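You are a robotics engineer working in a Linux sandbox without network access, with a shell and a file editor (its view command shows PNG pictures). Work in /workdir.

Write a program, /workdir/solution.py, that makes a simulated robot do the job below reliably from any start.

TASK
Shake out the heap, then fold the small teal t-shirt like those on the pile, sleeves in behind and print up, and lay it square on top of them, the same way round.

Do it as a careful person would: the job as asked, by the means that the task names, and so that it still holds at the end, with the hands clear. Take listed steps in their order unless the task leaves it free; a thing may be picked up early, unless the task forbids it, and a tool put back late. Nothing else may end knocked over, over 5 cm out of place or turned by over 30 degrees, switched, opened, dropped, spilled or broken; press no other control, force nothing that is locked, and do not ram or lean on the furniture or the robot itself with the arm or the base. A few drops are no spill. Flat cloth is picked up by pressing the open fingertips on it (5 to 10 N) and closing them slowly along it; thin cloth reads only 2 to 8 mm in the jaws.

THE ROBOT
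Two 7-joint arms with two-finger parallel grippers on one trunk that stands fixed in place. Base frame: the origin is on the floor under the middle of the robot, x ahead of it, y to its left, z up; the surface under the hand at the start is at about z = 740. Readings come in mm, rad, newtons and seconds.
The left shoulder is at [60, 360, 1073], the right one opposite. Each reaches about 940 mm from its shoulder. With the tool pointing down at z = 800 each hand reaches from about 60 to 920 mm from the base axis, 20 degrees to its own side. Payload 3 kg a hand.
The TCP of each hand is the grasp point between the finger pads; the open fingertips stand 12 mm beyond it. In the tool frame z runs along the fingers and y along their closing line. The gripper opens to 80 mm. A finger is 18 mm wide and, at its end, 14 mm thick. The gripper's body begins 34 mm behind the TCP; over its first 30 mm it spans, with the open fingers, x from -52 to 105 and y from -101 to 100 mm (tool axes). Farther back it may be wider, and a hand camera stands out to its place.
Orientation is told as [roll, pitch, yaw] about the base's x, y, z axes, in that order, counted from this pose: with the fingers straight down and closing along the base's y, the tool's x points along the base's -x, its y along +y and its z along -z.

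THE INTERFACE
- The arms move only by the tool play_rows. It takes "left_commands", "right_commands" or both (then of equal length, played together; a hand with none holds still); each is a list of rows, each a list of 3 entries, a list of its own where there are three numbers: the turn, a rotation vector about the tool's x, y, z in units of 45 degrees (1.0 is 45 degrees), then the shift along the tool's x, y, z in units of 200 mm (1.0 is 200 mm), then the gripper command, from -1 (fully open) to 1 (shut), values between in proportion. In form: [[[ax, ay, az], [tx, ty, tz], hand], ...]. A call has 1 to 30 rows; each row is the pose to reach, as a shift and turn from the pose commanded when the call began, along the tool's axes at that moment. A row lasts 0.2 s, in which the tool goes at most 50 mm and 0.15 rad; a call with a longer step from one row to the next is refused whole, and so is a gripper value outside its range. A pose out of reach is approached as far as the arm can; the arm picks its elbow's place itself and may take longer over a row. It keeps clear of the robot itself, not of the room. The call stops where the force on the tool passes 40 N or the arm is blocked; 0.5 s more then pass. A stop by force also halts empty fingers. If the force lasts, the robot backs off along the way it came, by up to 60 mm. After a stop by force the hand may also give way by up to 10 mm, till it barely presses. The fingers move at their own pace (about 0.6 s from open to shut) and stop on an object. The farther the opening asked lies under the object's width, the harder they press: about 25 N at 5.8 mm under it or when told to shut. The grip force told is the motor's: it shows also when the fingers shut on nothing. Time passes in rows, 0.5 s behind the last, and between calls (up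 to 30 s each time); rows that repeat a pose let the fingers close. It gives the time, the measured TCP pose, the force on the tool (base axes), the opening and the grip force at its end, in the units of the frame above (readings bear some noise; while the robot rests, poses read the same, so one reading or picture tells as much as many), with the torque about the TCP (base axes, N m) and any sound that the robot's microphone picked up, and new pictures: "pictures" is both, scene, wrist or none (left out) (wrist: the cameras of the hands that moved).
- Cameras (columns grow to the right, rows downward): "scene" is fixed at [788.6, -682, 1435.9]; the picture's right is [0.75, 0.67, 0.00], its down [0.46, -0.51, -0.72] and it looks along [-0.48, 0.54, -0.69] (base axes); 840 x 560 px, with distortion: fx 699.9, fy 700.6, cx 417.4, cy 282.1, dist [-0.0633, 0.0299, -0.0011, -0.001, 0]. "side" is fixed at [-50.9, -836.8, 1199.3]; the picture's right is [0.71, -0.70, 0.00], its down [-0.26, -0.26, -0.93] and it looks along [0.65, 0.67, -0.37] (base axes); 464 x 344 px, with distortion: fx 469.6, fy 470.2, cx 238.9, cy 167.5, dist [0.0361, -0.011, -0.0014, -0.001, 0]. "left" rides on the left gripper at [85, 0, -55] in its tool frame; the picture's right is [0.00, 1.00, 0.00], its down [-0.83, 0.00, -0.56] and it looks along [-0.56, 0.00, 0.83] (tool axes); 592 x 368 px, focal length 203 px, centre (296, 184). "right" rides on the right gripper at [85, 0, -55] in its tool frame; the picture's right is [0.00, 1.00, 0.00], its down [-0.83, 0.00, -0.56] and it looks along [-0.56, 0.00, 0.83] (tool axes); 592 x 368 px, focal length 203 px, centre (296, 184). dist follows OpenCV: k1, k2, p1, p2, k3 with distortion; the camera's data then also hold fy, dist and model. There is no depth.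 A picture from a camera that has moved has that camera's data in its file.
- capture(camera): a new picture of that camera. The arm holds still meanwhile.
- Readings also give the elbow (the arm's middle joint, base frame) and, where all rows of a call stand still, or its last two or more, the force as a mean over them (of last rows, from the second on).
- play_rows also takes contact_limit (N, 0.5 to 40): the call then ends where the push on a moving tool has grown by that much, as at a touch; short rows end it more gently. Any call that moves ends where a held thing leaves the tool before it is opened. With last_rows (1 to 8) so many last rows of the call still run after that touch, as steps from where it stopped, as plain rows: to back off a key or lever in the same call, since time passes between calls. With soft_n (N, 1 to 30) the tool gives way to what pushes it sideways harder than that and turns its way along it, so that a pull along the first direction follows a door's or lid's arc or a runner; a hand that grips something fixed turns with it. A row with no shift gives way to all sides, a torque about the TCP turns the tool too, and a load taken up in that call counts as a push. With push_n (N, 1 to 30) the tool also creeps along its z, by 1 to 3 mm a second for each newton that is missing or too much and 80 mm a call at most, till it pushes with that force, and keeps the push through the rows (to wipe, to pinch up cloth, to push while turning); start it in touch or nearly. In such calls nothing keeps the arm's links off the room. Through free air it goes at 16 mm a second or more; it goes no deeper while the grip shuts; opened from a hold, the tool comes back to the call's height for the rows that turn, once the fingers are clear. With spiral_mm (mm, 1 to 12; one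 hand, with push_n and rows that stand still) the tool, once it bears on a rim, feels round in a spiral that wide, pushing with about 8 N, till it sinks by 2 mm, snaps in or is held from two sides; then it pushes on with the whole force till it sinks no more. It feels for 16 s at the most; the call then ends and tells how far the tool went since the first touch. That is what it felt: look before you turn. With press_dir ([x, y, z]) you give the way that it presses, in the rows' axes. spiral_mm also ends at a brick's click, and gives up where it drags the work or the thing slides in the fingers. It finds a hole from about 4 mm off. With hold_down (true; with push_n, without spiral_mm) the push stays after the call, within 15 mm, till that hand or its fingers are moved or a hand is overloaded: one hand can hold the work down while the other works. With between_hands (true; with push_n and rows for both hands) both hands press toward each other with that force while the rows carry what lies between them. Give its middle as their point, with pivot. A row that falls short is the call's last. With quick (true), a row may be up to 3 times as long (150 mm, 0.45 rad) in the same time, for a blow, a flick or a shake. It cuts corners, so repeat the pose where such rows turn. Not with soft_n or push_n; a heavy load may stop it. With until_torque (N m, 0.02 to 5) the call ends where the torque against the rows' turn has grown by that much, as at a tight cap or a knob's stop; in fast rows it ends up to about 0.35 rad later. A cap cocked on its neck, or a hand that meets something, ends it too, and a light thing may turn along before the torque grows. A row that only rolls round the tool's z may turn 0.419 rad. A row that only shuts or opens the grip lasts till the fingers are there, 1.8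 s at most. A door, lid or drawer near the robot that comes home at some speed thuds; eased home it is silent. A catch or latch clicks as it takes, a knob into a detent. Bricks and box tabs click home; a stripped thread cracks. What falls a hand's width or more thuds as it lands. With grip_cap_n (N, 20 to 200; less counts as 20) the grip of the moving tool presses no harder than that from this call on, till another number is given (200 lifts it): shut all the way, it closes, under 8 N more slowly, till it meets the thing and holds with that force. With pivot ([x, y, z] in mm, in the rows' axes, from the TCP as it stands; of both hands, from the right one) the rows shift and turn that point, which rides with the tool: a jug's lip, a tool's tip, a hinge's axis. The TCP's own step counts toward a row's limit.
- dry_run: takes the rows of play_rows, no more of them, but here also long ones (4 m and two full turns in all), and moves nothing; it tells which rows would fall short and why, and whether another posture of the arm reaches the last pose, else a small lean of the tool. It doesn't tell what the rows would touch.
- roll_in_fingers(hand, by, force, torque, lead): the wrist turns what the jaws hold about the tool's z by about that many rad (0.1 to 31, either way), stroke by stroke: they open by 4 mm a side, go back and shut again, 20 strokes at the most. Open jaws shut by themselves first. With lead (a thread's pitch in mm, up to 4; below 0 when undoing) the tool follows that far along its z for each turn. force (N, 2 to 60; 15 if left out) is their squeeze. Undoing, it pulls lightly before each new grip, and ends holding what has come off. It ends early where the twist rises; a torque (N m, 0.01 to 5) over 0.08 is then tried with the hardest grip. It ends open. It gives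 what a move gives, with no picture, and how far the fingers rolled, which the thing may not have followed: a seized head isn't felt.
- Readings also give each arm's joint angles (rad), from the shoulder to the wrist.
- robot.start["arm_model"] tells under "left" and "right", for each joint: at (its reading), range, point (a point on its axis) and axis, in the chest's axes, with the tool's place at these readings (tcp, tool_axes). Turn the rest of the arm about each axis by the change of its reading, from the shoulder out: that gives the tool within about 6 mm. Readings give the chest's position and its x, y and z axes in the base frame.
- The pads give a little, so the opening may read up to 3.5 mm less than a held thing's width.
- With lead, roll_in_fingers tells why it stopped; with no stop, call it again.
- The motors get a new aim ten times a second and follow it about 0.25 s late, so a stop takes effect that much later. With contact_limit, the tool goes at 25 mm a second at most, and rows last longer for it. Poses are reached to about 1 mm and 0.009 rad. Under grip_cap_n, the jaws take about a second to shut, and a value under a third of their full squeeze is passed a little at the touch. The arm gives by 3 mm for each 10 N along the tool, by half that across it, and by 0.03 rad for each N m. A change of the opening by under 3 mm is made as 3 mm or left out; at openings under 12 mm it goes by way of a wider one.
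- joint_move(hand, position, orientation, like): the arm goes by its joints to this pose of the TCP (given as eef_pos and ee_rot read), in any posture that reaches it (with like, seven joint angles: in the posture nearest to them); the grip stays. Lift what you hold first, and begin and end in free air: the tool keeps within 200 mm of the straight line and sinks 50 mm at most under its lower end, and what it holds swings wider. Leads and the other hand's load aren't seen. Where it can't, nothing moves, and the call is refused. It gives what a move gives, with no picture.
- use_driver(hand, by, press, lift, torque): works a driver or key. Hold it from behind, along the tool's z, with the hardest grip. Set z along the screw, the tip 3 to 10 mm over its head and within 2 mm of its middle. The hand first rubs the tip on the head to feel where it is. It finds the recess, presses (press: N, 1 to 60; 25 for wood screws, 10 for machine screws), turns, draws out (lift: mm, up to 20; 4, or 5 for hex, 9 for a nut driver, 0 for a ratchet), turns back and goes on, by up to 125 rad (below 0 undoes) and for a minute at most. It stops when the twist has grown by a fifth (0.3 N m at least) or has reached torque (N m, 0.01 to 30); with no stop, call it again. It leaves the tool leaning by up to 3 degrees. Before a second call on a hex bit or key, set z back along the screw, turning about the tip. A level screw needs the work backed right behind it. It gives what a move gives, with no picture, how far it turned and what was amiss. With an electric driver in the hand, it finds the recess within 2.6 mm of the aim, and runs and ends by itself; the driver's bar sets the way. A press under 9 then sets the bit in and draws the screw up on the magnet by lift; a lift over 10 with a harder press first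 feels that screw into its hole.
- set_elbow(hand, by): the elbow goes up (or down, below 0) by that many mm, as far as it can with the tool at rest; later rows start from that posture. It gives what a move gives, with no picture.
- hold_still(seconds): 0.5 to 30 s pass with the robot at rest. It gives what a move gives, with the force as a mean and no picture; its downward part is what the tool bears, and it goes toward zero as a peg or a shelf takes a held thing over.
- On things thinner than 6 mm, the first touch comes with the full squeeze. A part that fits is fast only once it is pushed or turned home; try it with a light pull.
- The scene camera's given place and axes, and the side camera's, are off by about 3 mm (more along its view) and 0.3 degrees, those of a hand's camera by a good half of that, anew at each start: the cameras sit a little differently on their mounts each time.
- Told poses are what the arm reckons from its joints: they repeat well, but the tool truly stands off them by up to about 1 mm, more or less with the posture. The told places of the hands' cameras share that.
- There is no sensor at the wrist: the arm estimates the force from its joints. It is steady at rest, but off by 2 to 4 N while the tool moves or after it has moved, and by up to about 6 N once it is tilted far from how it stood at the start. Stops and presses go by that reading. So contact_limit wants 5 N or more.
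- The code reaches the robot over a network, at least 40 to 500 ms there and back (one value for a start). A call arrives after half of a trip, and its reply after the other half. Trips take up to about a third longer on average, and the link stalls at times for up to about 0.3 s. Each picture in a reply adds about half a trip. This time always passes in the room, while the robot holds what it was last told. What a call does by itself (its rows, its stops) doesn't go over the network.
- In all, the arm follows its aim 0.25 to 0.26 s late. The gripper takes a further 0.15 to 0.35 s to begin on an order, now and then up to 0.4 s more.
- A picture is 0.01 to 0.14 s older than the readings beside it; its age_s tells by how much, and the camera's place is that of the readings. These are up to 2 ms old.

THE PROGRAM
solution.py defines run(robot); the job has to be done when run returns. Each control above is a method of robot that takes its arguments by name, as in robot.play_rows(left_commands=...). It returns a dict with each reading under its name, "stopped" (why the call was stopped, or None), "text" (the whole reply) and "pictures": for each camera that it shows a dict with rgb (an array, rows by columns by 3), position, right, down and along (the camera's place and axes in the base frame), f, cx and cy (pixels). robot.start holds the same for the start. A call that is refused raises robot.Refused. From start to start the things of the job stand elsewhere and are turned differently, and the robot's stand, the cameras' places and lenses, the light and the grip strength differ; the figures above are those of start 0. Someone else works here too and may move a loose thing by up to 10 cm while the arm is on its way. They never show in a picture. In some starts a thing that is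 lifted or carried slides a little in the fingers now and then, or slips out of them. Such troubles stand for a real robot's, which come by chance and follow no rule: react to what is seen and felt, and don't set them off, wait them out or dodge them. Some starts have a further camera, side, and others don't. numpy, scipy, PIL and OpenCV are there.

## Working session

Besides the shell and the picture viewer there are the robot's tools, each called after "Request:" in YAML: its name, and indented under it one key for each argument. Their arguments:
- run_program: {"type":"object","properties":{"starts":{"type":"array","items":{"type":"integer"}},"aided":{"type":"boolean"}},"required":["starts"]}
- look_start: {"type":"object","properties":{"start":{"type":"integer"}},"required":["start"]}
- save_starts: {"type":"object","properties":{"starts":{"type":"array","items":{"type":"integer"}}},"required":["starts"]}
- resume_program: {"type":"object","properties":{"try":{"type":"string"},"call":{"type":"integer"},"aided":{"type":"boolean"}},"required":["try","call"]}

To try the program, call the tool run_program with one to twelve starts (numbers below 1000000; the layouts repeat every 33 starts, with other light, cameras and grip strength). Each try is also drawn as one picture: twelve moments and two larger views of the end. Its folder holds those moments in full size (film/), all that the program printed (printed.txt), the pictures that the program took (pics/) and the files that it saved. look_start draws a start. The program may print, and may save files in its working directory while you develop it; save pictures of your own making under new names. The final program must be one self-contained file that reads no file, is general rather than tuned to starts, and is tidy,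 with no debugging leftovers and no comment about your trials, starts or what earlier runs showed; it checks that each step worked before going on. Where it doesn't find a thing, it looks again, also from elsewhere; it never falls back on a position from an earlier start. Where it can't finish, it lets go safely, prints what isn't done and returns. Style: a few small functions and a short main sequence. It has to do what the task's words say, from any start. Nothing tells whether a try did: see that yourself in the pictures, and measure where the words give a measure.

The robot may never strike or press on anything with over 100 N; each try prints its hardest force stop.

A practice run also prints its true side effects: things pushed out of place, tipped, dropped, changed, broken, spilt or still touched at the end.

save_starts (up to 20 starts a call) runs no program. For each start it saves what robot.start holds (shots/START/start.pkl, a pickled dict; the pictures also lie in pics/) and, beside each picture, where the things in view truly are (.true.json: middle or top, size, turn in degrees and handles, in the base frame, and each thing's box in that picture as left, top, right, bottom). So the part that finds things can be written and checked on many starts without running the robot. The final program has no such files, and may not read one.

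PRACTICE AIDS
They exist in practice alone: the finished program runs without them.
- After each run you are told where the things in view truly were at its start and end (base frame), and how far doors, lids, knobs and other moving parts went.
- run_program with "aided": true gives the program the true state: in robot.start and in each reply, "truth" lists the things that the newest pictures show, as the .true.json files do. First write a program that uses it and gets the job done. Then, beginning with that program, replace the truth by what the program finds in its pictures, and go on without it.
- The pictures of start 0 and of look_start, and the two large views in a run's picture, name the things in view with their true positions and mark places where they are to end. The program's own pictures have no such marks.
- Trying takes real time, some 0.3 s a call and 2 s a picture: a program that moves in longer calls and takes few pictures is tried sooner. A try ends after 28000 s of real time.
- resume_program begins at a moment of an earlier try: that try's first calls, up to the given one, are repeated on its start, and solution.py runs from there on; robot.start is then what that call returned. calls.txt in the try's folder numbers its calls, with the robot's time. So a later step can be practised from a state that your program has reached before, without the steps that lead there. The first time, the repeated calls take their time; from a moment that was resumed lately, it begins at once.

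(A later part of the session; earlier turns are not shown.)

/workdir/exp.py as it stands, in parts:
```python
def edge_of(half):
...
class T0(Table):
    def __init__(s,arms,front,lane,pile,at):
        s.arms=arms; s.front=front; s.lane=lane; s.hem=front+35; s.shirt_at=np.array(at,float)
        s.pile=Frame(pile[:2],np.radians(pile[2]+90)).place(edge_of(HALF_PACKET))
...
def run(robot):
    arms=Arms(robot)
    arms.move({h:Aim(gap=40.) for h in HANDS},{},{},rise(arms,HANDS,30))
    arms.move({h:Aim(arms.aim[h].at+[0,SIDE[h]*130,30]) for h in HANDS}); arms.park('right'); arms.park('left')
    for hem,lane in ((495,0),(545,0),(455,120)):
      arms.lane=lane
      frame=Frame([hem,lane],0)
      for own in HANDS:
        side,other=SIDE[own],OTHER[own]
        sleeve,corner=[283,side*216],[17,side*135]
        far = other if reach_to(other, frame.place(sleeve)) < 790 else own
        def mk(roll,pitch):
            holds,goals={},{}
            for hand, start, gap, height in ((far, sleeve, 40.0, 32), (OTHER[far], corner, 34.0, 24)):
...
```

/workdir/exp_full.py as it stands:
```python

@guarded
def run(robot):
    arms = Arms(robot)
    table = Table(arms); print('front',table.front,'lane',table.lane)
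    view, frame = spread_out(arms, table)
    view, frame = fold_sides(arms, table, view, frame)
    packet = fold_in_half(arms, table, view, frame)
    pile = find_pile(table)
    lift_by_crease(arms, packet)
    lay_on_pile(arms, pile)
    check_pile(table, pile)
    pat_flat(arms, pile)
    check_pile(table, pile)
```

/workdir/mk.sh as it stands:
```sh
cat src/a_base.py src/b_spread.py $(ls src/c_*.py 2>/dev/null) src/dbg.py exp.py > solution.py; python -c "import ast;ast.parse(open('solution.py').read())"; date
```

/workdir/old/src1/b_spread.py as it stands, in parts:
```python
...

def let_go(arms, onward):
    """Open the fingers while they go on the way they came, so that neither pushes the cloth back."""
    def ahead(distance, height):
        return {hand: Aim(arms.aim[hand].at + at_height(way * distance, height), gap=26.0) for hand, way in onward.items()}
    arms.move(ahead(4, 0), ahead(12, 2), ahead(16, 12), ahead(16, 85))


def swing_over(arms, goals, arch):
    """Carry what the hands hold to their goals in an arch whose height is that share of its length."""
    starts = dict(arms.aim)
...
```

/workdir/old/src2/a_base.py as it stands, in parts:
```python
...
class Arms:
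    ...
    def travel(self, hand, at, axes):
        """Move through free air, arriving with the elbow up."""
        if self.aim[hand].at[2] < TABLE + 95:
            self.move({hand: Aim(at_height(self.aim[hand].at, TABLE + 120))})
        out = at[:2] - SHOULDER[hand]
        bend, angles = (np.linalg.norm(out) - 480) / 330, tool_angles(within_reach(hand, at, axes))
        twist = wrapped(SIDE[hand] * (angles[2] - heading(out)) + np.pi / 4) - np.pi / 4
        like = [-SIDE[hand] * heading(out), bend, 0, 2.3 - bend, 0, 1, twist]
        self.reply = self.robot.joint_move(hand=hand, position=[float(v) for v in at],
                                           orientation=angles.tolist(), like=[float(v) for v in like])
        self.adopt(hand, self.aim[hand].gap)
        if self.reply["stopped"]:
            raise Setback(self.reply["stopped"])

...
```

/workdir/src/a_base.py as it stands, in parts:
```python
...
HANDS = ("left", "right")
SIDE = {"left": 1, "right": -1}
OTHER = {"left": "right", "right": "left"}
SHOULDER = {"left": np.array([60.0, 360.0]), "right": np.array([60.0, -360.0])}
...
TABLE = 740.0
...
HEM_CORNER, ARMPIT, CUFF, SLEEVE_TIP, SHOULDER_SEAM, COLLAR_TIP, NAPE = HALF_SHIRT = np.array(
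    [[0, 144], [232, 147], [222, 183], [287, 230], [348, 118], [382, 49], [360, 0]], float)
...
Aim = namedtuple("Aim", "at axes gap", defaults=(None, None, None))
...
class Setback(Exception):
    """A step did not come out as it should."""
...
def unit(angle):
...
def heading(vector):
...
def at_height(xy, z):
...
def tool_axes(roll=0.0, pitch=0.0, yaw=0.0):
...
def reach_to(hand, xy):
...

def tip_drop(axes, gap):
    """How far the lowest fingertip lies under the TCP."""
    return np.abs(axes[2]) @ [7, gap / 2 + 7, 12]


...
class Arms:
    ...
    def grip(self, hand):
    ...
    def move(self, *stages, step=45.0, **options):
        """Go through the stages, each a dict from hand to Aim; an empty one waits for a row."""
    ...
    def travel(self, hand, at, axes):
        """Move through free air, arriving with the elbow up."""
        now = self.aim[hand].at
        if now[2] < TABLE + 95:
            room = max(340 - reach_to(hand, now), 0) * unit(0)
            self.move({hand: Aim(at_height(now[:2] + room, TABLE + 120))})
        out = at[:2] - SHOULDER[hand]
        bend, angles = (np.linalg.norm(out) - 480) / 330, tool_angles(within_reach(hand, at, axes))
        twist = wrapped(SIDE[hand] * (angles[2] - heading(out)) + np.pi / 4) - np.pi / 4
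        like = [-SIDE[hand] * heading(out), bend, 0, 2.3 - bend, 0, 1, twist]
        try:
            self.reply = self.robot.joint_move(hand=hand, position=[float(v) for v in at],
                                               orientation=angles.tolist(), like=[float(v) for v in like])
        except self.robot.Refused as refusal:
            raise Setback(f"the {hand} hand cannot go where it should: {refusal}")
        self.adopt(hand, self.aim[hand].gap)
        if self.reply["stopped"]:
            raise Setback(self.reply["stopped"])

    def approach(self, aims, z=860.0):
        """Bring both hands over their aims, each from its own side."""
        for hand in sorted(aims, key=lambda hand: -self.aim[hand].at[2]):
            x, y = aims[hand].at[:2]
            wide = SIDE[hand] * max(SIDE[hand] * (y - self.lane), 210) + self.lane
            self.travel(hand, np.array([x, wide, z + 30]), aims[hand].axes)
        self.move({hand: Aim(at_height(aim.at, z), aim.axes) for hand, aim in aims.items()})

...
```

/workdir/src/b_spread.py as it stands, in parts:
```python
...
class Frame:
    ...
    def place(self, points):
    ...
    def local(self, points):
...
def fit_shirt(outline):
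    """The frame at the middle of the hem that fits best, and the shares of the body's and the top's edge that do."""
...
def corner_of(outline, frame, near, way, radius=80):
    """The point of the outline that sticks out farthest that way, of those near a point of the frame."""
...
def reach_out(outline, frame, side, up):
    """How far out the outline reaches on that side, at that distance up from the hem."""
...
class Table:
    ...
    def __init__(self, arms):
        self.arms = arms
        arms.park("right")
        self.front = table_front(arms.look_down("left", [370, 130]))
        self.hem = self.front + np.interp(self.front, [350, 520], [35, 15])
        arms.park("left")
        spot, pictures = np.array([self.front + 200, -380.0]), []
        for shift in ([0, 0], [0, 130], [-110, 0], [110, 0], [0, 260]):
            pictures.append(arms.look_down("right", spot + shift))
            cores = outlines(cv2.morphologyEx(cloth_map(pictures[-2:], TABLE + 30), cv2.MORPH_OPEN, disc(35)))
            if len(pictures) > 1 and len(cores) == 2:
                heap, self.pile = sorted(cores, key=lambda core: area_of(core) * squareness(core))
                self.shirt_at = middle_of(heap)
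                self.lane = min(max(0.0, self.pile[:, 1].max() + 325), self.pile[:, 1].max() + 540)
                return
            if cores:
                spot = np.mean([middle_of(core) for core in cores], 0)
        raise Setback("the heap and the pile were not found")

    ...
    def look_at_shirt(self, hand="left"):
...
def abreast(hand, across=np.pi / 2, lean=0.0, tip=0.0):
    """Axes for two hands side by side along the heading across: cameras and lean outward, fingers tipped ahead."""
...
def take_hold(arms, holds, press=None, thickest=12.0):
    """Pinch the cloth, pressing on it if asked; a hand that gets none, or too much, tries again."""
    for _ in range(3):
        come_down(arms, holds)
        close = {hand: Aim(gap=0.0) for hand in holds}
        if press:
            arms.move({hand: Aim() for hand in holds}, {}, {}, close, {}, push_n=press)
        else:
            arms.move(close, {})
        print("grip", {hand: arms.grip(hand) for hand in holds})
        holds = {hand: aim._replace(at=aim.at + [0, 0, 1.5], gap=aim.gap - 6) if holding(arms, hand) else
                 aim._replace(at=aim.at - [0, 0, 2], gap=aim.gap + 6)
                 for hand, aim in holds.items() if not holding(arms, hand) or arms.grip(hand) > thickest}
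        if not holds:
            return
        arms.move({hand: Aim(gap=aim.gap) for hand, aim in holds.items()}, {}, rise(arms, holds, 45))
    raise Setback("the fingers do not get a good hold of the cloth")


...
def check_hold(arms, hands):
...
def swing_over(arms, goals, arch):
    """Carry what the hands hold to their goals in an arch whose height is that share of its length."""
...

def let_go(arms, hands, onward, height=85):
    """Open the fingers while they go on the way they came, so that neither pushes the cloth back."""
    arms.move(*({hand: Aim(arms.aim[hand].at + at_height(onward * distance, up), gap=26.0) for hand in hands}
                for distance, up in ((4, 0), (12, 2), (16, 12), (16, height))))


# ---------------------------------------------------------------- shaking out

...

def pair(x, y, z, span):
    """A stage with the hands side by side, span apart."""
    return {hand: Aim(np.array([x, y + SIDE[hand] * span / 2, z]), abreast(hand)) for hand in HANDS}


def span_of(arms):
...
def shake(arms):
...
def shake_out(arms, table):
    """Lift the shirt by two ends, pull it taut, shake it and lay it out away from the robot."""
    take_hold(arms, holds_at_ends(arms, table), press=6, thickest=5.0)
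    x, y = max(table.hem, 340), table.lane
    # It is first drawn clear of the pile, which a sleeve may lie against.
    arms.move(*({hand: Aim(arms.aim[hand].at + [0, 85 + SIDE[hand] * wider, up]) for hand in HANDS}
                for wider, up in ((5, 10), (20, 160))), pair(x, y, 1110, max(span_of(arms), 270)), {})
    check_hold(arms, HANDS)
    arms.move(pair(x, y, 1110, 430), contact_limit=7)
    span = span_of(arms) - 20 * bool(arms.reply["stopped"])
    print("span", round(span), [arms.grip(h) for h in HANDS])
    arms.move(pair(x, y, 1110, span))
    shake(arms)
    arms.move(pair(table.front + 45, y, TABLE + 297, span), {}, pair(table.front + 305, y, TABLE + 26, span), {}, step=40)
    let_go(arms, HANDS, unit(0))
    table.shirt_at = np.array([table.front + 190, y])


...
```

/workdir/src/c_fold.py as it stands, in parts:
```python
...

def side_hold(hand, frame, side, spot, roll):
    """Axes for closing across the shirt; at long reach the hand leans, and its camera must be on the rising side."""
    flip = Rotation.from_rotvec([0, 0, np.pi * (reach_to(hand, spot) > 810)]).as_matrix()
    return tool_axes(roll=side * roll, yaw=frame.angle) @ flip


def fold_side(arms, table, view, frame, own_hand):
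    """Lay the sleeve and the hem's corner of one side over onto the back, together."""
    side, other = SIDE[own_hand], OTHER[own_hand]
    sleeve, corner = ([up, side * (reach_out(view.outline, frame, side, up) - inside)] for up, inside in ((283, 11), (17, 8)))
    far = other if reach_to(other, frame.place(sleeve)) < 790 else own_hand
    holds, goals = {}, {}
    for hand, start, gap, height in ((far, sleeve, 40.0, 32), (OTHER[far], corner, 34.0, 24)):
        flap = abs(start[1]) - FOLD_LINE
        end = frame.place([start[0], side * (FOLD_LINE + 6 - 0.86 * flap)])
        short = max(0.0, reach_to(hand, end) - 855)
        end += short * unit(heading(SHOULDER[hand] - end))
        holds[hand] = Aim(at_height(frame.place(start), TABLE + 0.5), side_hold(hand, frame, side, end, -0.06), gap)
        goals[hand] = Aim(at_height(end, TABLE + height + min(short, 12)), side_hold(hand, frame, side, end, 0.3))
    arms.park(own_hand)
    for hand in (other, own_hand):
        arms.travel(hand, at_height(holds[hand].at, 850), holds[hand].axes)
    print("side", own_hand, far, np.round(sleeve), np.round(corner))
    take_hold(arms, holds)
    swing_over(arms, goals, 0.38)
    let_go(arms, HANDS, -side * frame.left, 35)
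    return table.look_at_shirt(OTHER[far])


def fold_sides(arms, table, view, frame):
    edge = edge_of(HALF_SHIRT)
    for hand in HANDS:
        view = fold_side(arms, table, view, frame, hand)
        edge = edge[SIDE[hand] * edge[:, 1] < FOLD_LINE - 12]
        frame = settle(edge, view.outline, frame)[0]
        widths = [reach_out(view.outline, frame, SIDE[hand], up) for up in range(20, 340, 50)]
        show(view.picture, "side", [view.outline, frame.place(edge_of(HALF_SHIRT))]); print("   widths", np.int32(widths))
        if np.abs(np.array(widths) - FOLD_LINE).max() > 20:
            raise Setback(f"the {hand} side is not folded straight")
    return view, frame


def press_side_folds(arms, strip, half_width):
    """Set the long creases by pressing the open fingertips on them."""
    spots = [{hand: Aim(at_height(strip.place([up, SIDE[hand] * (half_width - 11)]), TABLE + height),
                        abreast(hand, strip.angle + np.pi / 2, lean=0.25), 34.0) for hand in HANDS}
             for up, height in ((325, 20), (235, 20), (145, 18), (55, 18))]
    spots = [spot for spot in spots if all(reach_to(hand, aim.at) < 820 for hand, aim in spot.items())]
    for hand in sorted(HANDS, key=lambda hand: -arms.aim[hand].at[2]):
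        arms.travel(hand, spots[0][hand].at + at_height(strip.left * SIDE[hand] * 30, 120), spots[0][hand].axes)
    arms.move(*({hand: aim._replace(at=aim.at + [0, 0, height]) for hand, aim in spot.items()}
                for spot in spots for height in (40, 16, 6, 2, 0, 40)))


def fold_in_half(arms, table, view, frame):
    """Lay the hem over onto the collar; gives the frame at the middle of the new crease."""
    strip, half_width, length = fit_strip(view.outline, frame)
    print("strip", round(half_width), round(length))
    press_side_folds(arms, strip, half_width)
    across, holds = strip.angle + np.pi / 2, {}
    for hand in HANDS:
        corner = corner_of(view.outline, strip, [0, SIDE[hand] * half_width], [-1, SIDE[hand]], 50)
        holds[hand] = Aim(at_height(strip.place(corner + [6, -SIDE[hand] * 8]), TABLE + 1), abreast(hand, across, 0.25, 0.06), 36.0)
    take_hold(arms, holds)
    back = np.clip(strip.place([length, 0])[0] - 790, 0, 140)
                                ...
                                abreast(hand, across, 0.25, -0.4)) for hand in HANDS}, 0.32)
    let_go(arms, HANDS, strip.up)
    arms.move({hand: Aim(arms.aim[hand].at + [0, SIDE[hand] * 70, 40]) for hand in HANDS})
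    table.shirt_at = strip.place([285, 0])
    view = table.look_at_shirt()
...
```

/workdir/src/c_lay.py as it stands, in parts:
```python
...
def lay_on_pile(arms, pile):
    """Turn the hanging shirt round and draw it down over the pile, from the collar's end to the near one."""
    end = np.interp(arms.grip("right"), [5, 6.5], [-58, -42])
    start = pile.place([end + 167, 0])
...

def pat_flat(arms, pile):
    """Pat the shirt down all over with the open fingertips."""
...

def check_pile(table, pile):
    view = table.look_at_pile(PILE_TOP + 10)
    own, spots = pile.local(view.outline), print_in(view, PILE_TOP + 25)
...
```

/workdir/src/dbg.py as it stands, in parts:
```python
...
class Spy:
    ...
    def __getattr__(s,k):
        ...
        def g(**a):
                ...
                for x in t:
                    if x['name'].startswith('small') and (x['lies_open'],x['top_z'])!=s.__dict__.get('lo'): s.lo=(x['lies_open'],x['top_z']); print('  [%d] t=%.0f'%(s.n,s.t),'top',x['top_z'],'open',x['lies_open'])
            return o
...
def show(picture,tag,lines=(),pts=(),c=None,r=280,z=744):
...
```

Request:
resume_program:
  try: "056_start103"
  call: 56

```text
start 103: the program ran to its end; ended at 246 s after 78 calls; force stops 0; side effects: none; picture: runs/069_start103/film.png
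truly, at the start (base frame, mm): small teal t-shirt middle [725.0, -239.0, 774.0], its own corners (two of the hem, then the upper outer ends) [[824.0, -214.0, 743.0], [732.0, -204.0, 741.0], [661.0, -163.0, 744.0], [753.0, -337.0, 741.0]], the middle of its top edge [628.0, -274.0, 751.0], 23% lying open; folded teal t-shirt middle [632.0, -472.0, 774.0], turned -98.0 degrees; folded teal t-shirt middle [637.0, -468.0, 754.0], turned -101.0 degrees; shirt board middle [638.0, -469.0, 742.0], turned -100.0 degrees
truly, at the end (base frame, mm): small teal t-shirt middle [665.0, -8.0, 745.0], its own corners (two of the hem, then the upper outer ends) [[472.0, -117.0, 742.0], [480.0, 53.0, 748.0], [739.0, 64.0, 765.0], [745.0, -159.0, 741.0]], the middle of its top edge [838.0, 22.0, 742.0], 73% lying open; folded teal t-shirt middle [632.0, -472.0, 774.0], turned -98.0 degrees; folded teal t-shirt middle [637.0, -468.0, 754.0], turned -101.0 degrees; shirt board middle [638.0, -469.0, 742.0], turned -100.0 degrees
hem 495 lane 0 left far left
    0.3 0 left hand would fall short: row 8, 9 (row 8: the arm would meet the other arm; short by 33.0 mm and 0.07 rad; no clear posture reaches the last pose from here)
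    0.55 0 every row is in reach
    0.3 -0.3 every row is in reach
hem 495 lane 0 right far right
    0.3 0 right hand would fall short: row 8, 9 (row 8: the arm would meet the other arm; short by 33.0 mm and 0.07 rad; no clear posture reaches the last pose from here)
    0.55 0 left hand would fall short: row 7 (row 7: the arm would meet the other arm; short by 8.0 mm and 0.035 rad; another posture of the arm reaches the last pose)
    0.3 -0.3 every row is in reach
hem 545 lane 0 left far left
    0.3 0 left hand would fall short: row 6, 7, 8, 9 (row 6: the arm would meet the other arm; short by 21.0 mm and 0.052 rad; no clear posture reaches the last pose from here)
    0.55 0 left hand would fall short: row 7, 8, 9 (row 7: the arm would meet the other arm; short by 24.0 mm and 0.07 rad; no clear posture reaches the last pose from here)
    0.3 -0.3 left hand would fall short: row 9 (row 9: the arm would meet the other arm; short by 30.0 mm and 0.052 rad; no clear posture reaches the last pose from here)
hem 545 lane 0 right far right
  [36] left hand out of reach, approached as far as the arm can row 8 (row 8: the arm would meet the other arm; short by 4.0 mm and 0.0 rad)
    0.3 0 right hand would fall short: row 6, 7, 8, 9 (row 6: the arm would meet the other arm; short by 39.0 mm and 0.087 rad; no clear posture reaches the last pose from here)
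    0.55 0 right hand would fall short: row 7, 8, 9 (row 7: the arm would meet the other arm; short by 24.0 mm and 0.07 rad; no clear posture reaches the last pose from here)
    0.3 -0.3 right hand would fall short: row 9 (row 9: the arm would meet the other arm; short by 31.0 mm and 0.052 rad; no clear posture reaches the last pose from here)
hem 455 lane 120 left far left
    0.3 0 every row is in reach
    0.55 0 every row is in reach
    0.3 -0.3 every row is in reach
hem 455 lane 120 right far right
    0.3 0 right hand would fall short: row 8, 9 (row 8: the arm would meet the other arm; short by 10.0 mm and 0.035 rad; no clear posture reaches the last pose from here)
    0.55 0 every row is in reach
    0.3 -0.3 every row is in reach
```

```bash
cd /workdir && python - <<'E'
s=open('src/a_base.py').read()
s=s.replace('''        now = self.aim[hand].at
        if now[2] < TABLE + 95:
            room = max(340 - reach_to(hand, now), 0) * unit(0)
            self.move({hand: Aim(at_height(now[:2] + room, TABLE + 120))})
''','''        if self.aim[hand].at[2] < TABLE + 95:
            self.move({hand: Aim(with_room(hand, at_height(self.aim[hand].at, TABLE + 120)))})
''')
s=s.replace('''def tip_drop(''','''def with_room(hand, at):
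    """The point, moved ahead if it lies so near the shoulder that the arm cannot fold up enough."""
    return at + [max(340 - reach_to(hand, at), 0), 0, 0]


def tip_drop(''')
s=s.replace("self.travel(hand, np.array([x, wide, z + 30]), aims[hand].axes)","self.travel(hand, with_room(hand, np.array([x, wide, z + 30])), aims[hand].axes)")
s=s.replace("    def approach(self, aims, z=860.0):","    def approach(self, aims, z=820.0):")
s=s.replace("np.array([x, wide, z + 30])","np.array([x, wide, z + 60])")
open('src/a_base.py','w').write(s)

s=open('src/b_spread.py').read()
s=s.replace("self.hem = self.front + np.interp(self.front, [350, 520], [35, 15])","self.hem = self.front + np.interp(self.front, [230, 280, 350, 520], [50, 35, 35, 15])")
s=s.replace("self.lane = min(max(0.0,","arms.lane = min(max(0.0,")
s=s.replace("table.lane","arms.lane")
a=s.index("def let_go(");b=s.index("# ---------------------------------------------------------------- shaking out")
s=s[:a]+'''def let_go(arms, onward):
    """Open the fingers while they go on the way they came, so that neither pushes the cloth back; then part."""
    starts = {hand: arms.aim[hand].at for hand in HANDS}
    arms.move(*({hand: Aim(at + at_height(onward * distance, up), gap=26.0) for hand, at in starts.items()}
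                for distance, up in ((4, 0), (12, 2), (16, 12), (16, 40))),
              {hand: Aim(with_room(hand, at + [0, SIDE[hand] * 110, 85])) for hand, at in starts.items()})


'''+s[b:]
s=s.replace('''def pair(x, y, z, span):
    """A stage with the hands side by side, span apart."""
    return {hand: Aim(np.array([x, y + SIDE[hand] * span / 2, z]), abreast(hand)) for hand in HANDS}
''','''def pair(x, y, z, span, tip=0.0):
    """A stage with the hands side by side, span apart."""
    return {hand: Aim(np.array([x, y + SIDE[hand] * span / 2, z]), abreast(hand, tip=tip)) for hand in HANDS}
''')
a=s.index("    arms.move(pair(table.front + 45, y");
s=s[:a]+'''    end = min(table.front + 400, 900)
    arms.move(pair(end - 260, y, TABLE + 297, span), {}, pair(end, y, TABLE + 26, span), {}, step=40)
    let_go(arms, unit(0))
    table.shirt_at = np.array([end - 110, y])


def draw_out_by_hem(arms, table, view, frame):
    """Raise the shirt by the corners of its hem, so that its shoulders fall open, and draw it towards the robot."""
    holds = {}
    for hand in HANDS:
        mirror = np.array([1, SIDE[hand]])
        corner = corner_of(view.outline, frame, HEM_CORNER * mirror, [-1, 1] * mirror) + [6, -10] * mirror
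        holds[hand] = Aim(at_height(frame.place(corner), TABLE + 0.5), abreast(hand, frame.angle + np.pi / 2, 0.1), 34.0)
    arms.approach(holds)
    take_hold(arms, holds)
    x, y, span = frame.origin[0], arms.lane, span_of(arms) + 10
    length = frame.local(view.outline)[:, 0].max()
    print("hem", round(x - table.hem), round(length), round(span))
    if x - table.hem > 70 and length < 320:
        # With room for a long pull, the shoulders and sleeves can stay on the table and unroll there.
        arms.move(pair(x + 65, y, TABLE + 75, span), pair(x + length + 5, y, TABLE + length - 14, span), {}, {}, {}, step=35)
        check_hold(arms, HANDS)
        arms.move(pair(x + 65, y, TABLE + 95, span), pair(x - 15, y, TABLE + 30, span, 0.15), step=35)
    else:
        far = min(table.hem + 385, 915)
        arms.move(pair(x + 100, y, TABLE + 150, span), pair(table.hem + 220, y, TABLE + 425, span), {})
        shake(arms)
        arms.move(pair(far, y, TABLE + 410, span), {}, {}, pair(far, y, TABLE + 388, span), step=40)
    arms.move(pair(table.hem + 10, y, TABLE + 20, span, 0.25), {}, step=35)
    check_hold(arms, HANDS)
    let_go(arms, -unit(0))
    table.shirt_at = np.array([table.hem + 190, y])


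def spread_out(arms, table):
    """Get the shirt to lie flat on its front with the collar away from the robot."""
    shake_out(arms, table)
    for _ in range(3):
        view = table.look_at_shirt()
        frame, body, top = fit_shirt(view.outline)
        show(view.picture, "lay", [view.outline, frame.place(edge_of(HALF_SHIRT))]); print("lay", round(body, 2), round(top, 2), frame.origin.round())
        if body > 0.65 and top > 0.8:
            return view, frame
        if body < 0.6:
            break
        draw_out_by_hem(arms, table, view, frame)
    raise Setback("the shirt does not lie flat")
'''
open('src/b_spread.py','w').write(s)

s=open('src/c_fold.py').read()
a=s.index("def side_hold(");b=s.index("def fold_sides")
s=s[:a]+'''def fold_side(arms, table, view, frame, own_hand):
    """Lay the sleeve and the hem's corner of one side over onto the back, together."""
    side, other = SIDE[own_hand], OTHER[own_hand]
    mirror = np.array([1, side])
    sleeve = np.array([283, side * (reach_out(view.outline, frame, side, 283) - 14)])
    corner = corner_of(view.outline, frame, HEM_CORNER * mirror, [-0.4, 0.9] * mirror) + [14, -8] * mirror
    far = other if reach_to(other, frame.place(sleeve)) < 790 else own_hand
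    holds, goals = {}, {}
    for hand, start, height in ((far, sleeve, 32), (OTHER[far], corner, 24)):
        end = frame.place([start[0], side * np.interp(abs(start[1]), [120, 135, 168, 216], [62, 51, 40, -16])])
        short = max(0.0, reach_to(hand, end) - 855)
        end += short * unit(heading(SHOULDER[hand] - end))
        # A hand at long reach leans, and needs its camera on the rising side; one under the other arm ducks.
        flip = Rotation.from_rotvec([0, 0, np.pi * (reach_to(hand, end) > 810)]).as_matrix()
        duck = float(hand == other != far)
        before, after = (tool_axes(side * roll, -0.35 * duck, frame.angle) @ flip for roll in (-0.06, 0.3 + 0.15 * duck))
        holds[hand] = Aim(at_height(frame.place(start), TABLE + 0.5), before, 34.0)
        goals[hand] = Aim(at_height(end, TABLE + height + min(short, 12)), after)
    print("side", own_hand, far, np.round(sleeve), np.round(corner))
    arms.approach(holds)
    take_hold(arms, holds)
    swing_over(arms, goals, 0.38)
    let_go(arms, -side * frame.left)
    return table.look_at_shirt(OTHER[far])


'''+s[b:]
s=s.replace("SIDE[hand] * (half_width - 11)]","SIDE[hand] * max(half_width - 11, 74)]")
s=s.replace('''    for hand in sorted(HANDS, key=lambda hand: -arms.aim[hand].at[2]):
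        arms.travel(hand, spots[0][hand].at + at_height(strip.left * SIDE[hand] * 30, 120), spots[0][hand].axes)
''','''    arms.approach(spots[0], 840)
''')
s=s.replace('''    let_go(arms, HANDS, strip.up)
    arms.move({hand: Aim(arms.aim[hand].at + [0, SIDE[hand] * 70, 40]) for hand in HANDS})
''','''    let_go(arms, strip.up)
''')
open('src/c_fold.py','w').write(s)
s=open('src/c_lay.py').read()
s=s.replace("[-58, -42]","[-62, -48]")
open('src/c_lay.py','w').write(s)
s=open('src/dbg.py').read()
s=s.replace("print('  [%d] t=%.0f'%(s.n,s.t),'top',x['top_z'],'open',x['lies_open'])","print('[%d] z%d'%(s.n,x['top_z']),end=' ')")
open('src/dbg.py','w').write(s)
s=open('common.py').read().replace("s.lane=lane; s.hem=front+35","arms.lane=lane; s.hem=front+np.interp(front,[230,280,350,520],[50,35,35,15])")
open('common.py','w').write(s)
s=open('exp_full.py').read().replace("table.lane","arms.lane").replace("    check_pile(table, pile)\n    pat_flat","    pat_flat")
open('exp_full.py','w').write(s)
s=open('src/b_spread.py').read().replace('print("grip", {hand: arms.grip(hand) for hand in holds})','print("grip", *[arms.grip(hand) for hand in holds], end="; ")')
open('src/b_spread.py','w').write(s)
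E
cp exp_full.py exp.py; sh mk.sh; python -m pyflakes solution.py 2>/dev/null | head
```

```text
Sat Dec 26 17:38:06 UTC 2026
```

Request:
run_program:
  starts: [112,114,115,116,117,118,119,120,121,122,123,124]
  aided: true

```text
start 112: the program ran to its end; ended at 104 s after 42 calls; force stops 0; side effects: none; picture: runs/070_start112/film.png
truly, at the start (base frame, mm): small teal t-shirt middle [617.0, -76.0, 774.0], its own corners (two of the hem, then the upper outer ends) [[719.0, -71.0, 743.0], [631.0, -43.0, 741.0], [570.0, 12.0, 744.0], [623.0, -177.0, 741.0]], the middle of its top edge [514.0, -89.0, 751.0], 23% lying open; folded teal t-shirt middle [555.0, -304.0, 774.0], turned -89.0 degrees; folded teal t-shirt middle [562.0, -299.0, 754.0], turned -92.0 degrees; shirt board middle [560.0, -300.0, 742.0], turned -91.0 degrees
truly, at the end (base frame, mm): small teal t-shirt middle [532.0, 115.0, 744.0], its own corners (two of the hem, then the upper outer ends) [[369.0, -45.0, 743.0], [372.0, 238.0, 746.0], [620.0, 345.0, 746.0], [621.0, -90.0, 743.0]], the middle of its top edge [705.0, 125.0, 742.0], 92% lying open; folded teal t-shirt middle [555.0, -304.0, 774.0], turned -89.0 degrees; folded teal t-shirt middle [562.0, -299.0, 754.0], turned -92.0 degrees; shirt board middle [560.0, -300.0, 742.0], turned -91.0 degrees
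[4] z856 front 331.0 lane 107.0
grip 3.1 3.2; span 432 [3.1, 3.2]
[29] z767 lay 1.0 0.0 [497. 101.]
grip 6.2 3.6; hem 131 253 276
[42] z762 lay 0.54 1.0 [331. 107.]
FAIL Setback('the shirt does not lie flat') ['spread_out'] call 42

start 114: the program ran to its end; ended at 50 s after 29 calls; force stops 0; side effects: none; picture: runs/070_start114/film.png
truly, at the start (base frame, mm): small teal t-shirt middle [447.0, -481.0, 774.0], its own corners (two of the hem, then the upper outer ends) [[530.0, -422.0, 743.0], [441.0, -446.0, 741.0], [360.0, -432.0, 744.0], [507.0, -563.0, 741.0]], the middle of its top edge [368.0, -548.0, 751.0], 23% lying open; folded teal t-shirt middle [460.0, -734.0, 774.0], turned -94.0 degrees; folded teal t-shirt middle [465.0, -729.0, 754.0], turned -97.0 degrees; shirt board middle [465.0, -730.0, 742.0], turned -96.0 degrees
truly, at the end (base frame, mm): small teal t-shirt middle [589.0, -25.0, 756.0], its own corners (two of the hem, then the upper outer ends) [[517.0, -5.0, 744.0], [519.0, 73.0, 749.0], [614.0, 110.0, 750.0], [672.0, -202.0, 753.0]], the middle of its top edge [499.0, -81.0, 774.0], 41% lying open; folded teal t-shirt middle [460.0, -734.0, 774.0], turned -94.0 degrees; folded teal t-shirt middle [465.0, -729.0, 754.0], turned -97.0 degrees; shirt board middle [465.0, -730.0, 742.0], turned -96.0 degrees; wooden greeting tag middle [774.0, 65.0, 769.0], turned -90.0 degrees
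[4] z856 front 231.0 lane -90.0
[16] z853 grip 2.3 3.0; span 358 [2.3, 3.0]
[29] z811 lay 0.43 0.0 [485.   3.]
FAIL Setback('the shirt does not lie flat') ['spread_out'] call 29

start 115: the program ran to its end; ended at 48 s after 27 calls; force stops 0; side effects: none; picture: runs/070_start115/film.png
truly, at the start (base frame, mm): small teal t-shirt middle [737.0, -220.0, 774.0], its own corners (two of the hem, then the upper outer ends) [[824.0, -166.0, 743.0], [733.0, -185.0, 741.0], [653.0, -166.0, 744.0], [793.0, -305.0, 741.0]], the middle of its top edge [655.0, -282.0, 751.0], 23% lying open; folded teal t-shirt middle [700.0, -492.0, 774.0], turned -66.0 degrees; folded teal t-shirt middle [701.0, -482.0, 754.0], turned -68.0 degrees; shirt board middle [703.0, -487.0, 742.0], turned -67.0 degrees
truly, at the end (base frame, mm): small teal t-shirt middle [846.0, 41.0, 754.0], its own corners (two of the hem, then the upper outer ends) [[756.0, 62.0, 742.0], [795.0, 134.0, 741.0], [865.0, 184.0, 758.0], [874.0, -191.0, 741.0]], the middle of its top edge [737.0, 6.0, 756.0], 43% lying open; folded teal t-shirt middle [700.0, -492.0, 774.0], turned -66.0 degrees; folded teal t-shirt middle [701.0, -482.0, 754.0], turned -68.0 degrees; shirt board middle [703.0, -487.0, 742.0], turned -67.0 degrees
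[3] z856 front 476.0 lane 0.0
[14] z855 [15] z854 grip 2.6 2.2; span 343 [2.6, 2.2]
[27] z808 lay 0.5 0.0 [749.  58.]
FAIL Setback('the shirt does not lie flat') ['spread_out'] call 27

start 116: the program ran to its end; ended at 221 s after 106 calls; force stops 0; side effects: none; picture: runs/070_start116/film.png
truly, at the start (base frame, mm): small teal t-shirt middle [400.0, -168.0, 774.0], its own corners (two of the hem, then the upper outer ends) [[492.0, -125.0, 743.0], [400.0, -132.0, 741.0], [323.0, -104.0, 744.0], [444.0, -259.0, 741.0]], the middle of its top edge [310.0, -219.0, 751.0], 23% lying open; folded teal t-shirt middle [499.0, -430.0, 774.0], turned -82.0 degrees; folded teal t-shirt middle [504.0, -421.0, 754.0], turned -84.0 degrees; shirt board middle [503.0, -426.0, 742.0], turned -83.0 degrees; gift tray middle [872.0, 115.0, 755.0], turned -90.0 degrees
truly, at the end (base frame, mm): small teal t-shirt middle [484.0, -434.0, 796.0], its own corners (two of the hem, then the upper outer ends) [[601.0, -394.0, 791.0], [596.0, -472.0, 798.0], [483.0, -407.0, 796.0], [476.0, -476.0, 802.0]], the middle of its top edge [565.0, -442.0, 808.0], 27% lying open; folded teal t-shirt middle [499.0, -431.0, 774.0], turned -82.0 degrees; folded teal t-shirt middle [504.0, -421.0, 754.0], turned -84.0 degrees; shirt board middle [503.0, -426.0, 742.0], turned -83.0 degrees; flowered tea towel middle [804.0, -541.0, 760.0], its own corners [[924.0, -544.0, 741.0], [842.0, -488.0, 741.0], [688.0, -588.0, 741.0], [773.0, -487.0, 769.0]], 17% lying open
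[3] z856 front 234.0 lane 0.0
[15] z855 grip 2.4 2.8; span 428 [2.4, 2.8]
[27] z765 lay 0.99 0.0 [401.  -4.]
grip 3.1 3.1; hem 118 255 253
[40] z762 lay 0.99 1.0 [276.   5.]
side left right [283. 216.] [ 28. 129.]
grip 2.4 2.8; [51] z770    widths [75 80 82 83 82 81 80]
side right left [ 283. -217.] [  28. -137.]
grip 2.8 2.4; [62] z771    widths [91 90 90 89 88 88 87]
strip 85 389
grip 2.8 3.1; [74] z776 packet 89 208 0.89
pile [ 498. -429.] -85 1682 [-56.   3.]
grip 8.8; [106] z816 end [-103.  -93.] [102.  89.] 1601 [-63.  10.]

start 117: the program ran to its end; ended at 45 s after 25 calls; force stops 1, the hardest at 40 N; side effects: eid tee is still touched; picture: runs/070_start117/film.png
truly, at the start (base frame, mm): small teal t-shirt middle [693.0, -97.0, 774.0], its own corners (two of the hem, then the upper outer ends) [[789.0, -63.0, 743.0], [696.0, -62.0, 741.0], [622.0, -27.0, 744.0], [729.0, -192.0, 741.0]], the middle of its top edge [599.0, -140.0, 751.0], 23% lying open; folded teal t-shirt middle [819.0, -377.0, 774.0], turned -105.0 degrees
truly, at the end (base frame, mm): small teal t-shirt middle [830.0, 36.0, 746.0], its own corners (two of the hem, then the upper outer ends) [[668.0, -108.0, 742.0], [678.0, 163.0, 742.0], [897.0, 259.0, 744.0], [923.0, -170.0, 752.0]], the middle of its top edge [824.0, 38.0, 746.0], 69% lying open; folded teal t-shirt middle [823.0, -374.0, 754.0], turned -107.0 degrees; shirt board middle [825.0, -375.0, 742.0], turned -106.0 degrees; folded teal t-shirt middle [819.0, -377.0, 774.0], turned -105.0 degrees; wooden greeting tag middle [1074.0, 465.0, 769.0], turned -90.0 degrees; gift tray middle [1172.0, 215.0, 755.0], turned -90.0 degrees; cream basket middle [1182.0, -95.0, 785.0], turned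 -90.0 degrees; posy block middle [1162.0, 465.0, 766.0], turned -90.0 degrees; flowered tea towel middle [1104.0, -441.0, 760.0], its own corners [[1224.0, -444.0, 741.0], [1142.0, -389.0, 741.0], [987.0, -489.0, 741.0], [1073.0, -388.0, 769.0]], 17% lying open; posy board middle [1172.0, 465.0, 756.0], turned -90.0 degrees; long-stemmed paper rose middle [1257.0, 405.0, 799.0], turned -90.0 degrees; long-stemmed paper rose middle [1257.0, 465.0, 799.0], turned -90.0 degrees; long-stemmed paper rose middle [1257.0, 525.0, 799.0], turned -90.0 degrees
[4] z856 front 524.0 lane 44.0
grip 2.9 2.9; span 431 [2.9, 2.9]
  [25] STOP stopped in row 4 (right hand): the force on the tool passed its limit at 40 N (the readings are from after the
FAIL Setback('stopped in row 4 (right hand): the force on the tool passed its limit at 40 N (the readings are from after the stop); the commanded pose is now the measured one') ['spread_out', 'shake_out', 'let_go', 'move'] call 25

start 118: the program ran to its end; ended at 156 s after 64 calls; force stops 0; side effects: none; picture: runs/070_start118/film.png
truly, at the start (base frame, mm): small teal t-shirt middle [644.0, -130.0, 774.0], its own corners (two of the hem, then the upper outer ends) [[735.0, -84.0, 743.0], [643.0, -95.0, 741.0], [565.0, -70.0, 744.0], [692.0, -219.0, 741.0]], the middle of its top edge [557.0, -185.0, 751.0], 23% lying open; folded teal t-shirt middle [611.0, -417.0, 774.0], turned -120.0 degrees; folded teal t-shirt middle [612.0, -413.0, 754.0], turned -122.0 degrees; shirt board middle [617.0, -417.0, 742.0], turned -121.0 degrees
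truly, at the end (base frame, mm): small teal t-shirt middle [572.0, 23.0, 745.0], its own corners (two of the hem, then the upper outer ends) [[443.0, -134.0, 742.0], [416.0, 131.0, 741.0], [627.0, 184.0, 741.0], [647.0, -121.0, 742.0]], the middle of its top edge [745.0, 33.0, 742.0], 85% lying open; folded teal t-shirt middle [611.0, -417.0, 774.0], turned -120.0 degrees; folded teal t-shirt middle [612.0, -413.0, 754.0], turned -122.0 degrees; shirt board middle [617.0, -417.0, 742.0], turned -121.0 degrees
[3] z856 front 380.0 lane 14.0
[14] z855 grip 2.4 2.4; span 430 [2.4, 2.4]
[27] z767 lay 1.0 0.0 [549.   8.]
grip 4.0 4.0; hem 137 247 276
[40] z790 lay 1.0 0.0 [398.  25.]
grip 3.6 4.0; hem -14 294 285
[54] z773 lay 0.99 0.0 [404.  23.]
grip 3.6 3.2; hem -8 349 281
FAIL Setback('the shirt does not lie flat') ['spread_out'] call 64

start 119: the program ran to its end; ended at 150 s after 64 calls; force stops 0; side effects: none; picture: runs/070_start119/film.png
truly, at the start (base frame, mm): small teal t-shirt middle [630.0, -130.0, 774.0], its own corners (two of the hem, then the upper outer ends) [[715.0, -74.0, 743.0], [625.0, -95.0, 741.0], [545.0, -78.0, 744.0], [687.0, -214.0, 741.0]], the middle of its top edge [549.0, -194.0, 751.0], 23% lying open; folded teal t-shirt middle [679.0, -404.0, 774.0], turned -101.0 degrees; folded teal t-shirt middle [683.0, -401.0, 754.0], turned -104.0 degrees; shirt board middle [684.0, -402.0, 742.0], turned -102.0 degrees; gift tray middle [1022.0, 165.0, 755.0], turned -90.0 degrees
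truly, at the end (base frame, mm): small teal t-shirt middle [570.0, 25.0, 745.0], its own corners (two of the hem, then the upper outer ends) [[398.0, -138.0, 745.0], [422.0, 133.0, 741.0], [635.0, 184.0, 741.0], [644.0, -130.0, 741.0]], the middle of its top edge [744.0, 38.0, 742.0], 88% lying open; folded teal t-shirt middle [679.0, -404.0, 774.0], turned -101.0 degrees; folded teal t-shirt middle [683.0, -401.0, 754.0], turned -104.0 degrees; shirt board middle [684.0, -402.0, 742.0], turned -102.0 degrees
[3] z856 front 382.0 lane 15.0
[14] z854 grip 2.0 2.2; span 428 [2.0, 2.2]
[27] z767 lay 0.96 0.0 [552.   9.]
grip 4.6 3.7; hem 139 259 287
[40] z766 lay 1.0 0.15 [403.  18.]
grip 3.7 3.5; hem -11 359 289
[54] z768 lay 1.0 0.15 [402.  17.]
grip 4.0 3.5; hem -11 360 287
FAIL Setback('the shirt does not lie flat') ['spread_out'] call 64

start 120: the program ran to its end; ended at 145 s after 64 calls; force stops 0; side effects: none; picture: runs/070_start120/film.png
truly, at the start (base frame, mm): small teal t-shirt middle [508.0, -84.0, 774.0], its own corners (two of the hem, then the upper outer ends) [[595.0, -30.0, 743.0], [504.0, -49.0, 741.0], [424.0, -31.0, 744.0], [564.0, -169.0, 741.0]], the middle of its top edge [426.0, -146.0, 751.0], 23% lying open; folded teal t-shirt middle [575.0, -337.0, 774.0], turned -94.0 degrees; folded teal t-shirt middle [581.0, -332.0, 754.0], turned -96.0 degrees; shirt board middle [581.0, -334.0, 742.0], turned -95.0 degrees
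truly, at the end (base frame, mm): small teal t-shirt middle [527.0, 98.0, 745.0], its own corners (two of the hem, then the upper outer ends) [[362.0, -66.0, 742.0], [367.0, 206.0, 746.0], [576.0, 256.0, 741.0], [603.0, -54.0, 746.0]], the middle of its top edge [702.0, 110.0, 742.0], 88% lying open; folded teal t-shirt middle [575.0, -337.0, 774.0], turned -94.0 degrees; folded teal t-shirt middle [581.0, -332.0, 754.0], turned -96.0 degrees; shirt board middle [581.0, -334.0, 742.0], turned -95.0 degrees
[3] z856 front 331.0 lane 78.0
[14] z855 grip 2.2 3.2; span 427 [2.2, 3.2]
[27] z766 lay 0.99 0.0 [500.  74.]
grip 3.9 3.4; hem 134 247 285
[40] z777 lay 0.98 0.0 [356.  86.]
grip 4.2 3.6; hem -10 324 286
  [50] left hand out of reach, approached as far as the arm can row 7 (row 7: the arm can't take that pose from this posture; short by 18.0 mm and 0.0 rad)
[54] z773 lay 0.99 0.27 [354.  91.]
grip 4.2 3.6; hem -12 361 288
FAIL Setback('the shirt does not lie flat') ['spread_out'] call 64

start 121: the program ran to its end; ended at 296 s after 122 calls; force stops 0; side effects: none; picture: runs/070_start121/film.png
truly, at the start (base frame, mm): small teal t-shirt middle [505.0, -82.0, 774.0], its own corners (two of the hem, then the upper outer ends) [[589.0, -25.0, 743.0], [499.0, -47.0, 741.0], [418.0, -32.0, 744.0], [564.0, -165.0, 741.0]], the middle of its top edge [425.0, -147.0, 751.0], 23% lying open; folded teal t-shirt middle [510.0, -351.0, 774.0], turned -104.0 degrees; folded teal t-shirt middle [514.0, -348.0, 754.0], turned -106.0 degrees; shirt board middle [516.0, -349.0, 742.0], turned -105.0 degrees; flowered tea towel middle [804.0, -441.0, 760.0], its own corners [[924.0, -444.0, 741.0], [842.0, -389.0, 741.0], [687.0, -489.0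, 741.0], [773.0, -388.0, 769.0]], 17% lying open
truly, at the end (base frame, mm): small teal t-shirt middle [521.0, -363.0, 797.0], its own corners (two of the hem, then the upper outer ends) [[616.0, -307.0, 784.0], [585.0, -434.0, 765.0], [586.0, -468.0, 765.0], [470.0, -308.0, 795.0]], the middle of its top edge [563.0, -405.0, 800.0], 27% lying open; folded teal t-shirt middle [511.0, -351.0, 774.0], turned -104.0 degrees; folded teal t-shirt middle [515.0, -348.0, 754.0], turned -106.0 degrees; shirt board middle [516.0, -349.0, 742.0], turned -105.0 degrees; flowered tea towel middle [804.0, -441.0, 760.0], its own corners [[924.0, -444.0, 741.0], [842.0, -389.0, 741.0], [687.0, -489.0, 741.0], [773.0, -388.0, 769.0]], 17% lying open
[4] z856 front 234.0 lane 69.0
[16] z854 grip 1.8 2.0; span 427 [1.8, 2.0]
[29] z766 lay 0.99 0.0 [401.  65.]
grip 3.9 2.2; hem 118 250 253
[42] z783 lay 1.0 0.0 [276.  72.]
grip 3.6 3.1; hem -7 313 261
[56] z772 lay 1.0 0.99 [272.  65.]
side left right [283. 178.] [ 21. 128.]
grip 3.6 5.5; [67] z780    widths [78 82 83 83 80 79 78]
side right left [ 283. -167.] [  16. -132.]
grip 3.6 2.7; [78] z781    widths [90 92 90 86 83 80 78]
strip 83 392
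grip 2.8 4.2; [90] z784 packet 86 215 0.84
pile [ 510. -352.] -106 1808 [-57.   5.]
grip 8.5; [122] z824 end [ -91. -109.] [113.  83.] 1526 [-41.   7.]

start 122: the program ran to its end; ended at 53 s after 27 calls; force stops 0; side effects: none; picture: runs/070_start122/film.png
truly, at the start (base frame, mm): small teal t-shirt middle [511.0, -203.0, 774.0], its own corners (two of the hem, then the upper outer ends) [[607.0, -169.0, 743.0], [514.0, -168.0, 741.0], [440.0, -133.0, 744.0], [546.0, -298.0, 741.0]], the middle of its top edge [417.0, -246.0, 751.0], 23% lying open; folded teal t-shirt middle [390.0, -425.0, 774.0], turned -88.0 degrees; folded teal t-shirt middle [396.0, -419.0, 754.0], turned -91.0 degrees; gift tray middle [872.0, 115.0, 755.0], turned -90.0 degrees; shirt board middle [395.0, -421.0, 742.0], turned -89.0 degrees; cream basket middle [882.0, -195.0, 785.0], turned -90.0 degrees; long-stemmed paper rose middle [957.0, 305.0, 799.0], turned -90.0 degrees; wooden greeting tag middle [774.0, 365.0, 769.0], turned -90.0 degrees
truly, at the end (base frame, mm): small teal t-shirt middle [595.0, 66.0, 757.0], its own corners (two of the hem, then the upper outer ends) [[522.0, 86.0, 742.0], [539.0, 153.0, 752.0], [631.0, 207.0, 756.0], [672.0, -95.0, 746.0]], the middle of its top edge [499.0, 22.0, 765.0], 36% lying open; folded teal t-shirt middle [390.0, -425.0, 774.0], turned -88.0 degrees; folded teal t-shirt middle [396.0, -419.0, 754.0], turned -91.0 degrees; shirt board middle [395.0, -421.0, 742.0], turned -89.0 degrees
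[3] z856 front 230.0 lane 0.0
grip 3.0 3.0; span 371 [2.8, 3.0]
[27] z816 lay 0.53 0.0 [498.  43.]
FAIL Setback('the shirt does not lie flat') ['spread_out'] call 27

start 123: the program ran to its end; ended at 234 s after 106 calls; force stops 0; side effects: none; picture: runs/070_start123/film.png
truly, at the start (base frame, mm): small teal t-shirt middle [647.0, -108.0, 774.0], its own corners (two of the hem, then the upper outer ends) [[742.0, -71.0, 743.0], [650.0, -72.0, 741.0], [574.0, -40.0, 744.0], [686.0, -202.0, 741.0]], the middle of its top edge [555.0, -154.0, 751.0], 24% lying open; folded teal t-shirt middle [596.0, -381.0, 774.0], turned -80.0 degrees; folded teal t-shirt middle [601.0, -371.0, 754.0], turned -82.0 degrees; shirt board middle [600.0, -376.0, 742.0], turned -81.0 degrees
truly, at the end (base frame, mm): small teal t-shirt middle [573.0, -385.0, 796.0], its own corners (two of the hem, then the upper outer ends) [[665.0, -302.0, 811.0], [683.0, -451.0, 787.0], [552.0, -337.0, 798.0], [562.0, -429.0, 796.0]], the middle of its top edge [650.0, -376.0, 803.0], 28% lying open; folded teal t-shirt middle [597.0, -381.0, 774.0], turned -80.0 degrees; folded teal t-shirt middle [601.0, -371.0, 754.0], turned -82.0 degrees; shirt board middle [601.0, -376.0, 742.0], turned -81.0 degrees; flowered tea towel middle [954.0, -490.0, 760.0], its own corners [[1074.0, -494.0, 741.0], [992.0, -438.0, 741.0], [838.0, -538.0, 741.0], [923.0, -437.0, 769.0]], 17% lying open
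[3] z856 front 381.0 lane 38.0
[14] z856 [15] z856 grip 2.4 3.4; span 430 [2.4, 3.4]
[27] z770 lay 0.99 0.0 [545.  36.]
grip 3.7 3.9; hem 132 255 284
[40] z760 lay 0.68 1.0 [386.  44.]
side left left [283. 219.] [ 46. 143.]
grip 3.0 2.3; [51] z783    widths [73 74 76 78 79 79 79]
side right right [ 283. -213.] [  34. -148.]
grip 6.6 2.4; [62] z774    widths [82 88 92 93 93 93 92]
strip 86 388
grip 5.0 4.6; [74] z777 packet 88 213 0.86
pile [ 597. -381.] -83 1553 [-56.   4.]
grip 11.6; [106] z818 end [-113.  -97.] [95. 83.] 155 [-73. -28.]

start 124: the program ran to its end; ended at 141 s after 64 calls; force stops 0; side effects: none; picture: runs/070_start124/film.png
truly, at the start (base frame, mm): small teal t-shirt middle [677.0, -170.0, 774.0], its own corners (two of the hem, then the upper outer ends) [[770.0, -128.0, 743.0], [677.0, -134.0, 741.0], [600.0, -106.0, 744.0], [720.0, -261.0, 741.0]], the middle of its top edge [587.0, -221.0, 751.0], 23% lying open; folded teal t-shirt middle [648.0, -491.0, 774.0], turned -71.0 degrees
truly, at the end (base frame, mm): small teal t-shirt middle [608.0, 25.0, 745.0], its own corners (two of the hem, then the upper outer ends) [[454.0, -145.0, 742.0], [451.0, 133.0, 747.0], [681.0, 162.0, 741.0], [704.0, -128.0, 741.0]], the middle of its top edge [783.0, 45.0, 742.0], 88% lying open; folded teal t-shirt middle [648.0, -491.0, 774.0], turned -71.0 degrees; folded teal t-shirt middle [651.0, -481.0, 754.0], turned -74.0 degrees; shirt board middle [652.0, -486.0, 742.0], turned -73.0 degrees
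[3] z856 front 430.0 lane 0.0
[14] z855 grip 1.9 2.7; span 430 [1.9, 2.7]
[27] z766 lay 0.99 0.0 [601.  -5.]
grip 5.7 3.0; hem 145 251 280
[40] z768 lay 1.0 0.07 [447.  12.]
grip 4.2 3.4; hem -8 355 280
[54] z773 lay 0.99 0.14 [447.  14.]
grip 4.2 3.8; hem -8 355 285
FAIL Setback('the shirt does not lie flat') ['spread_out'] call 64
```

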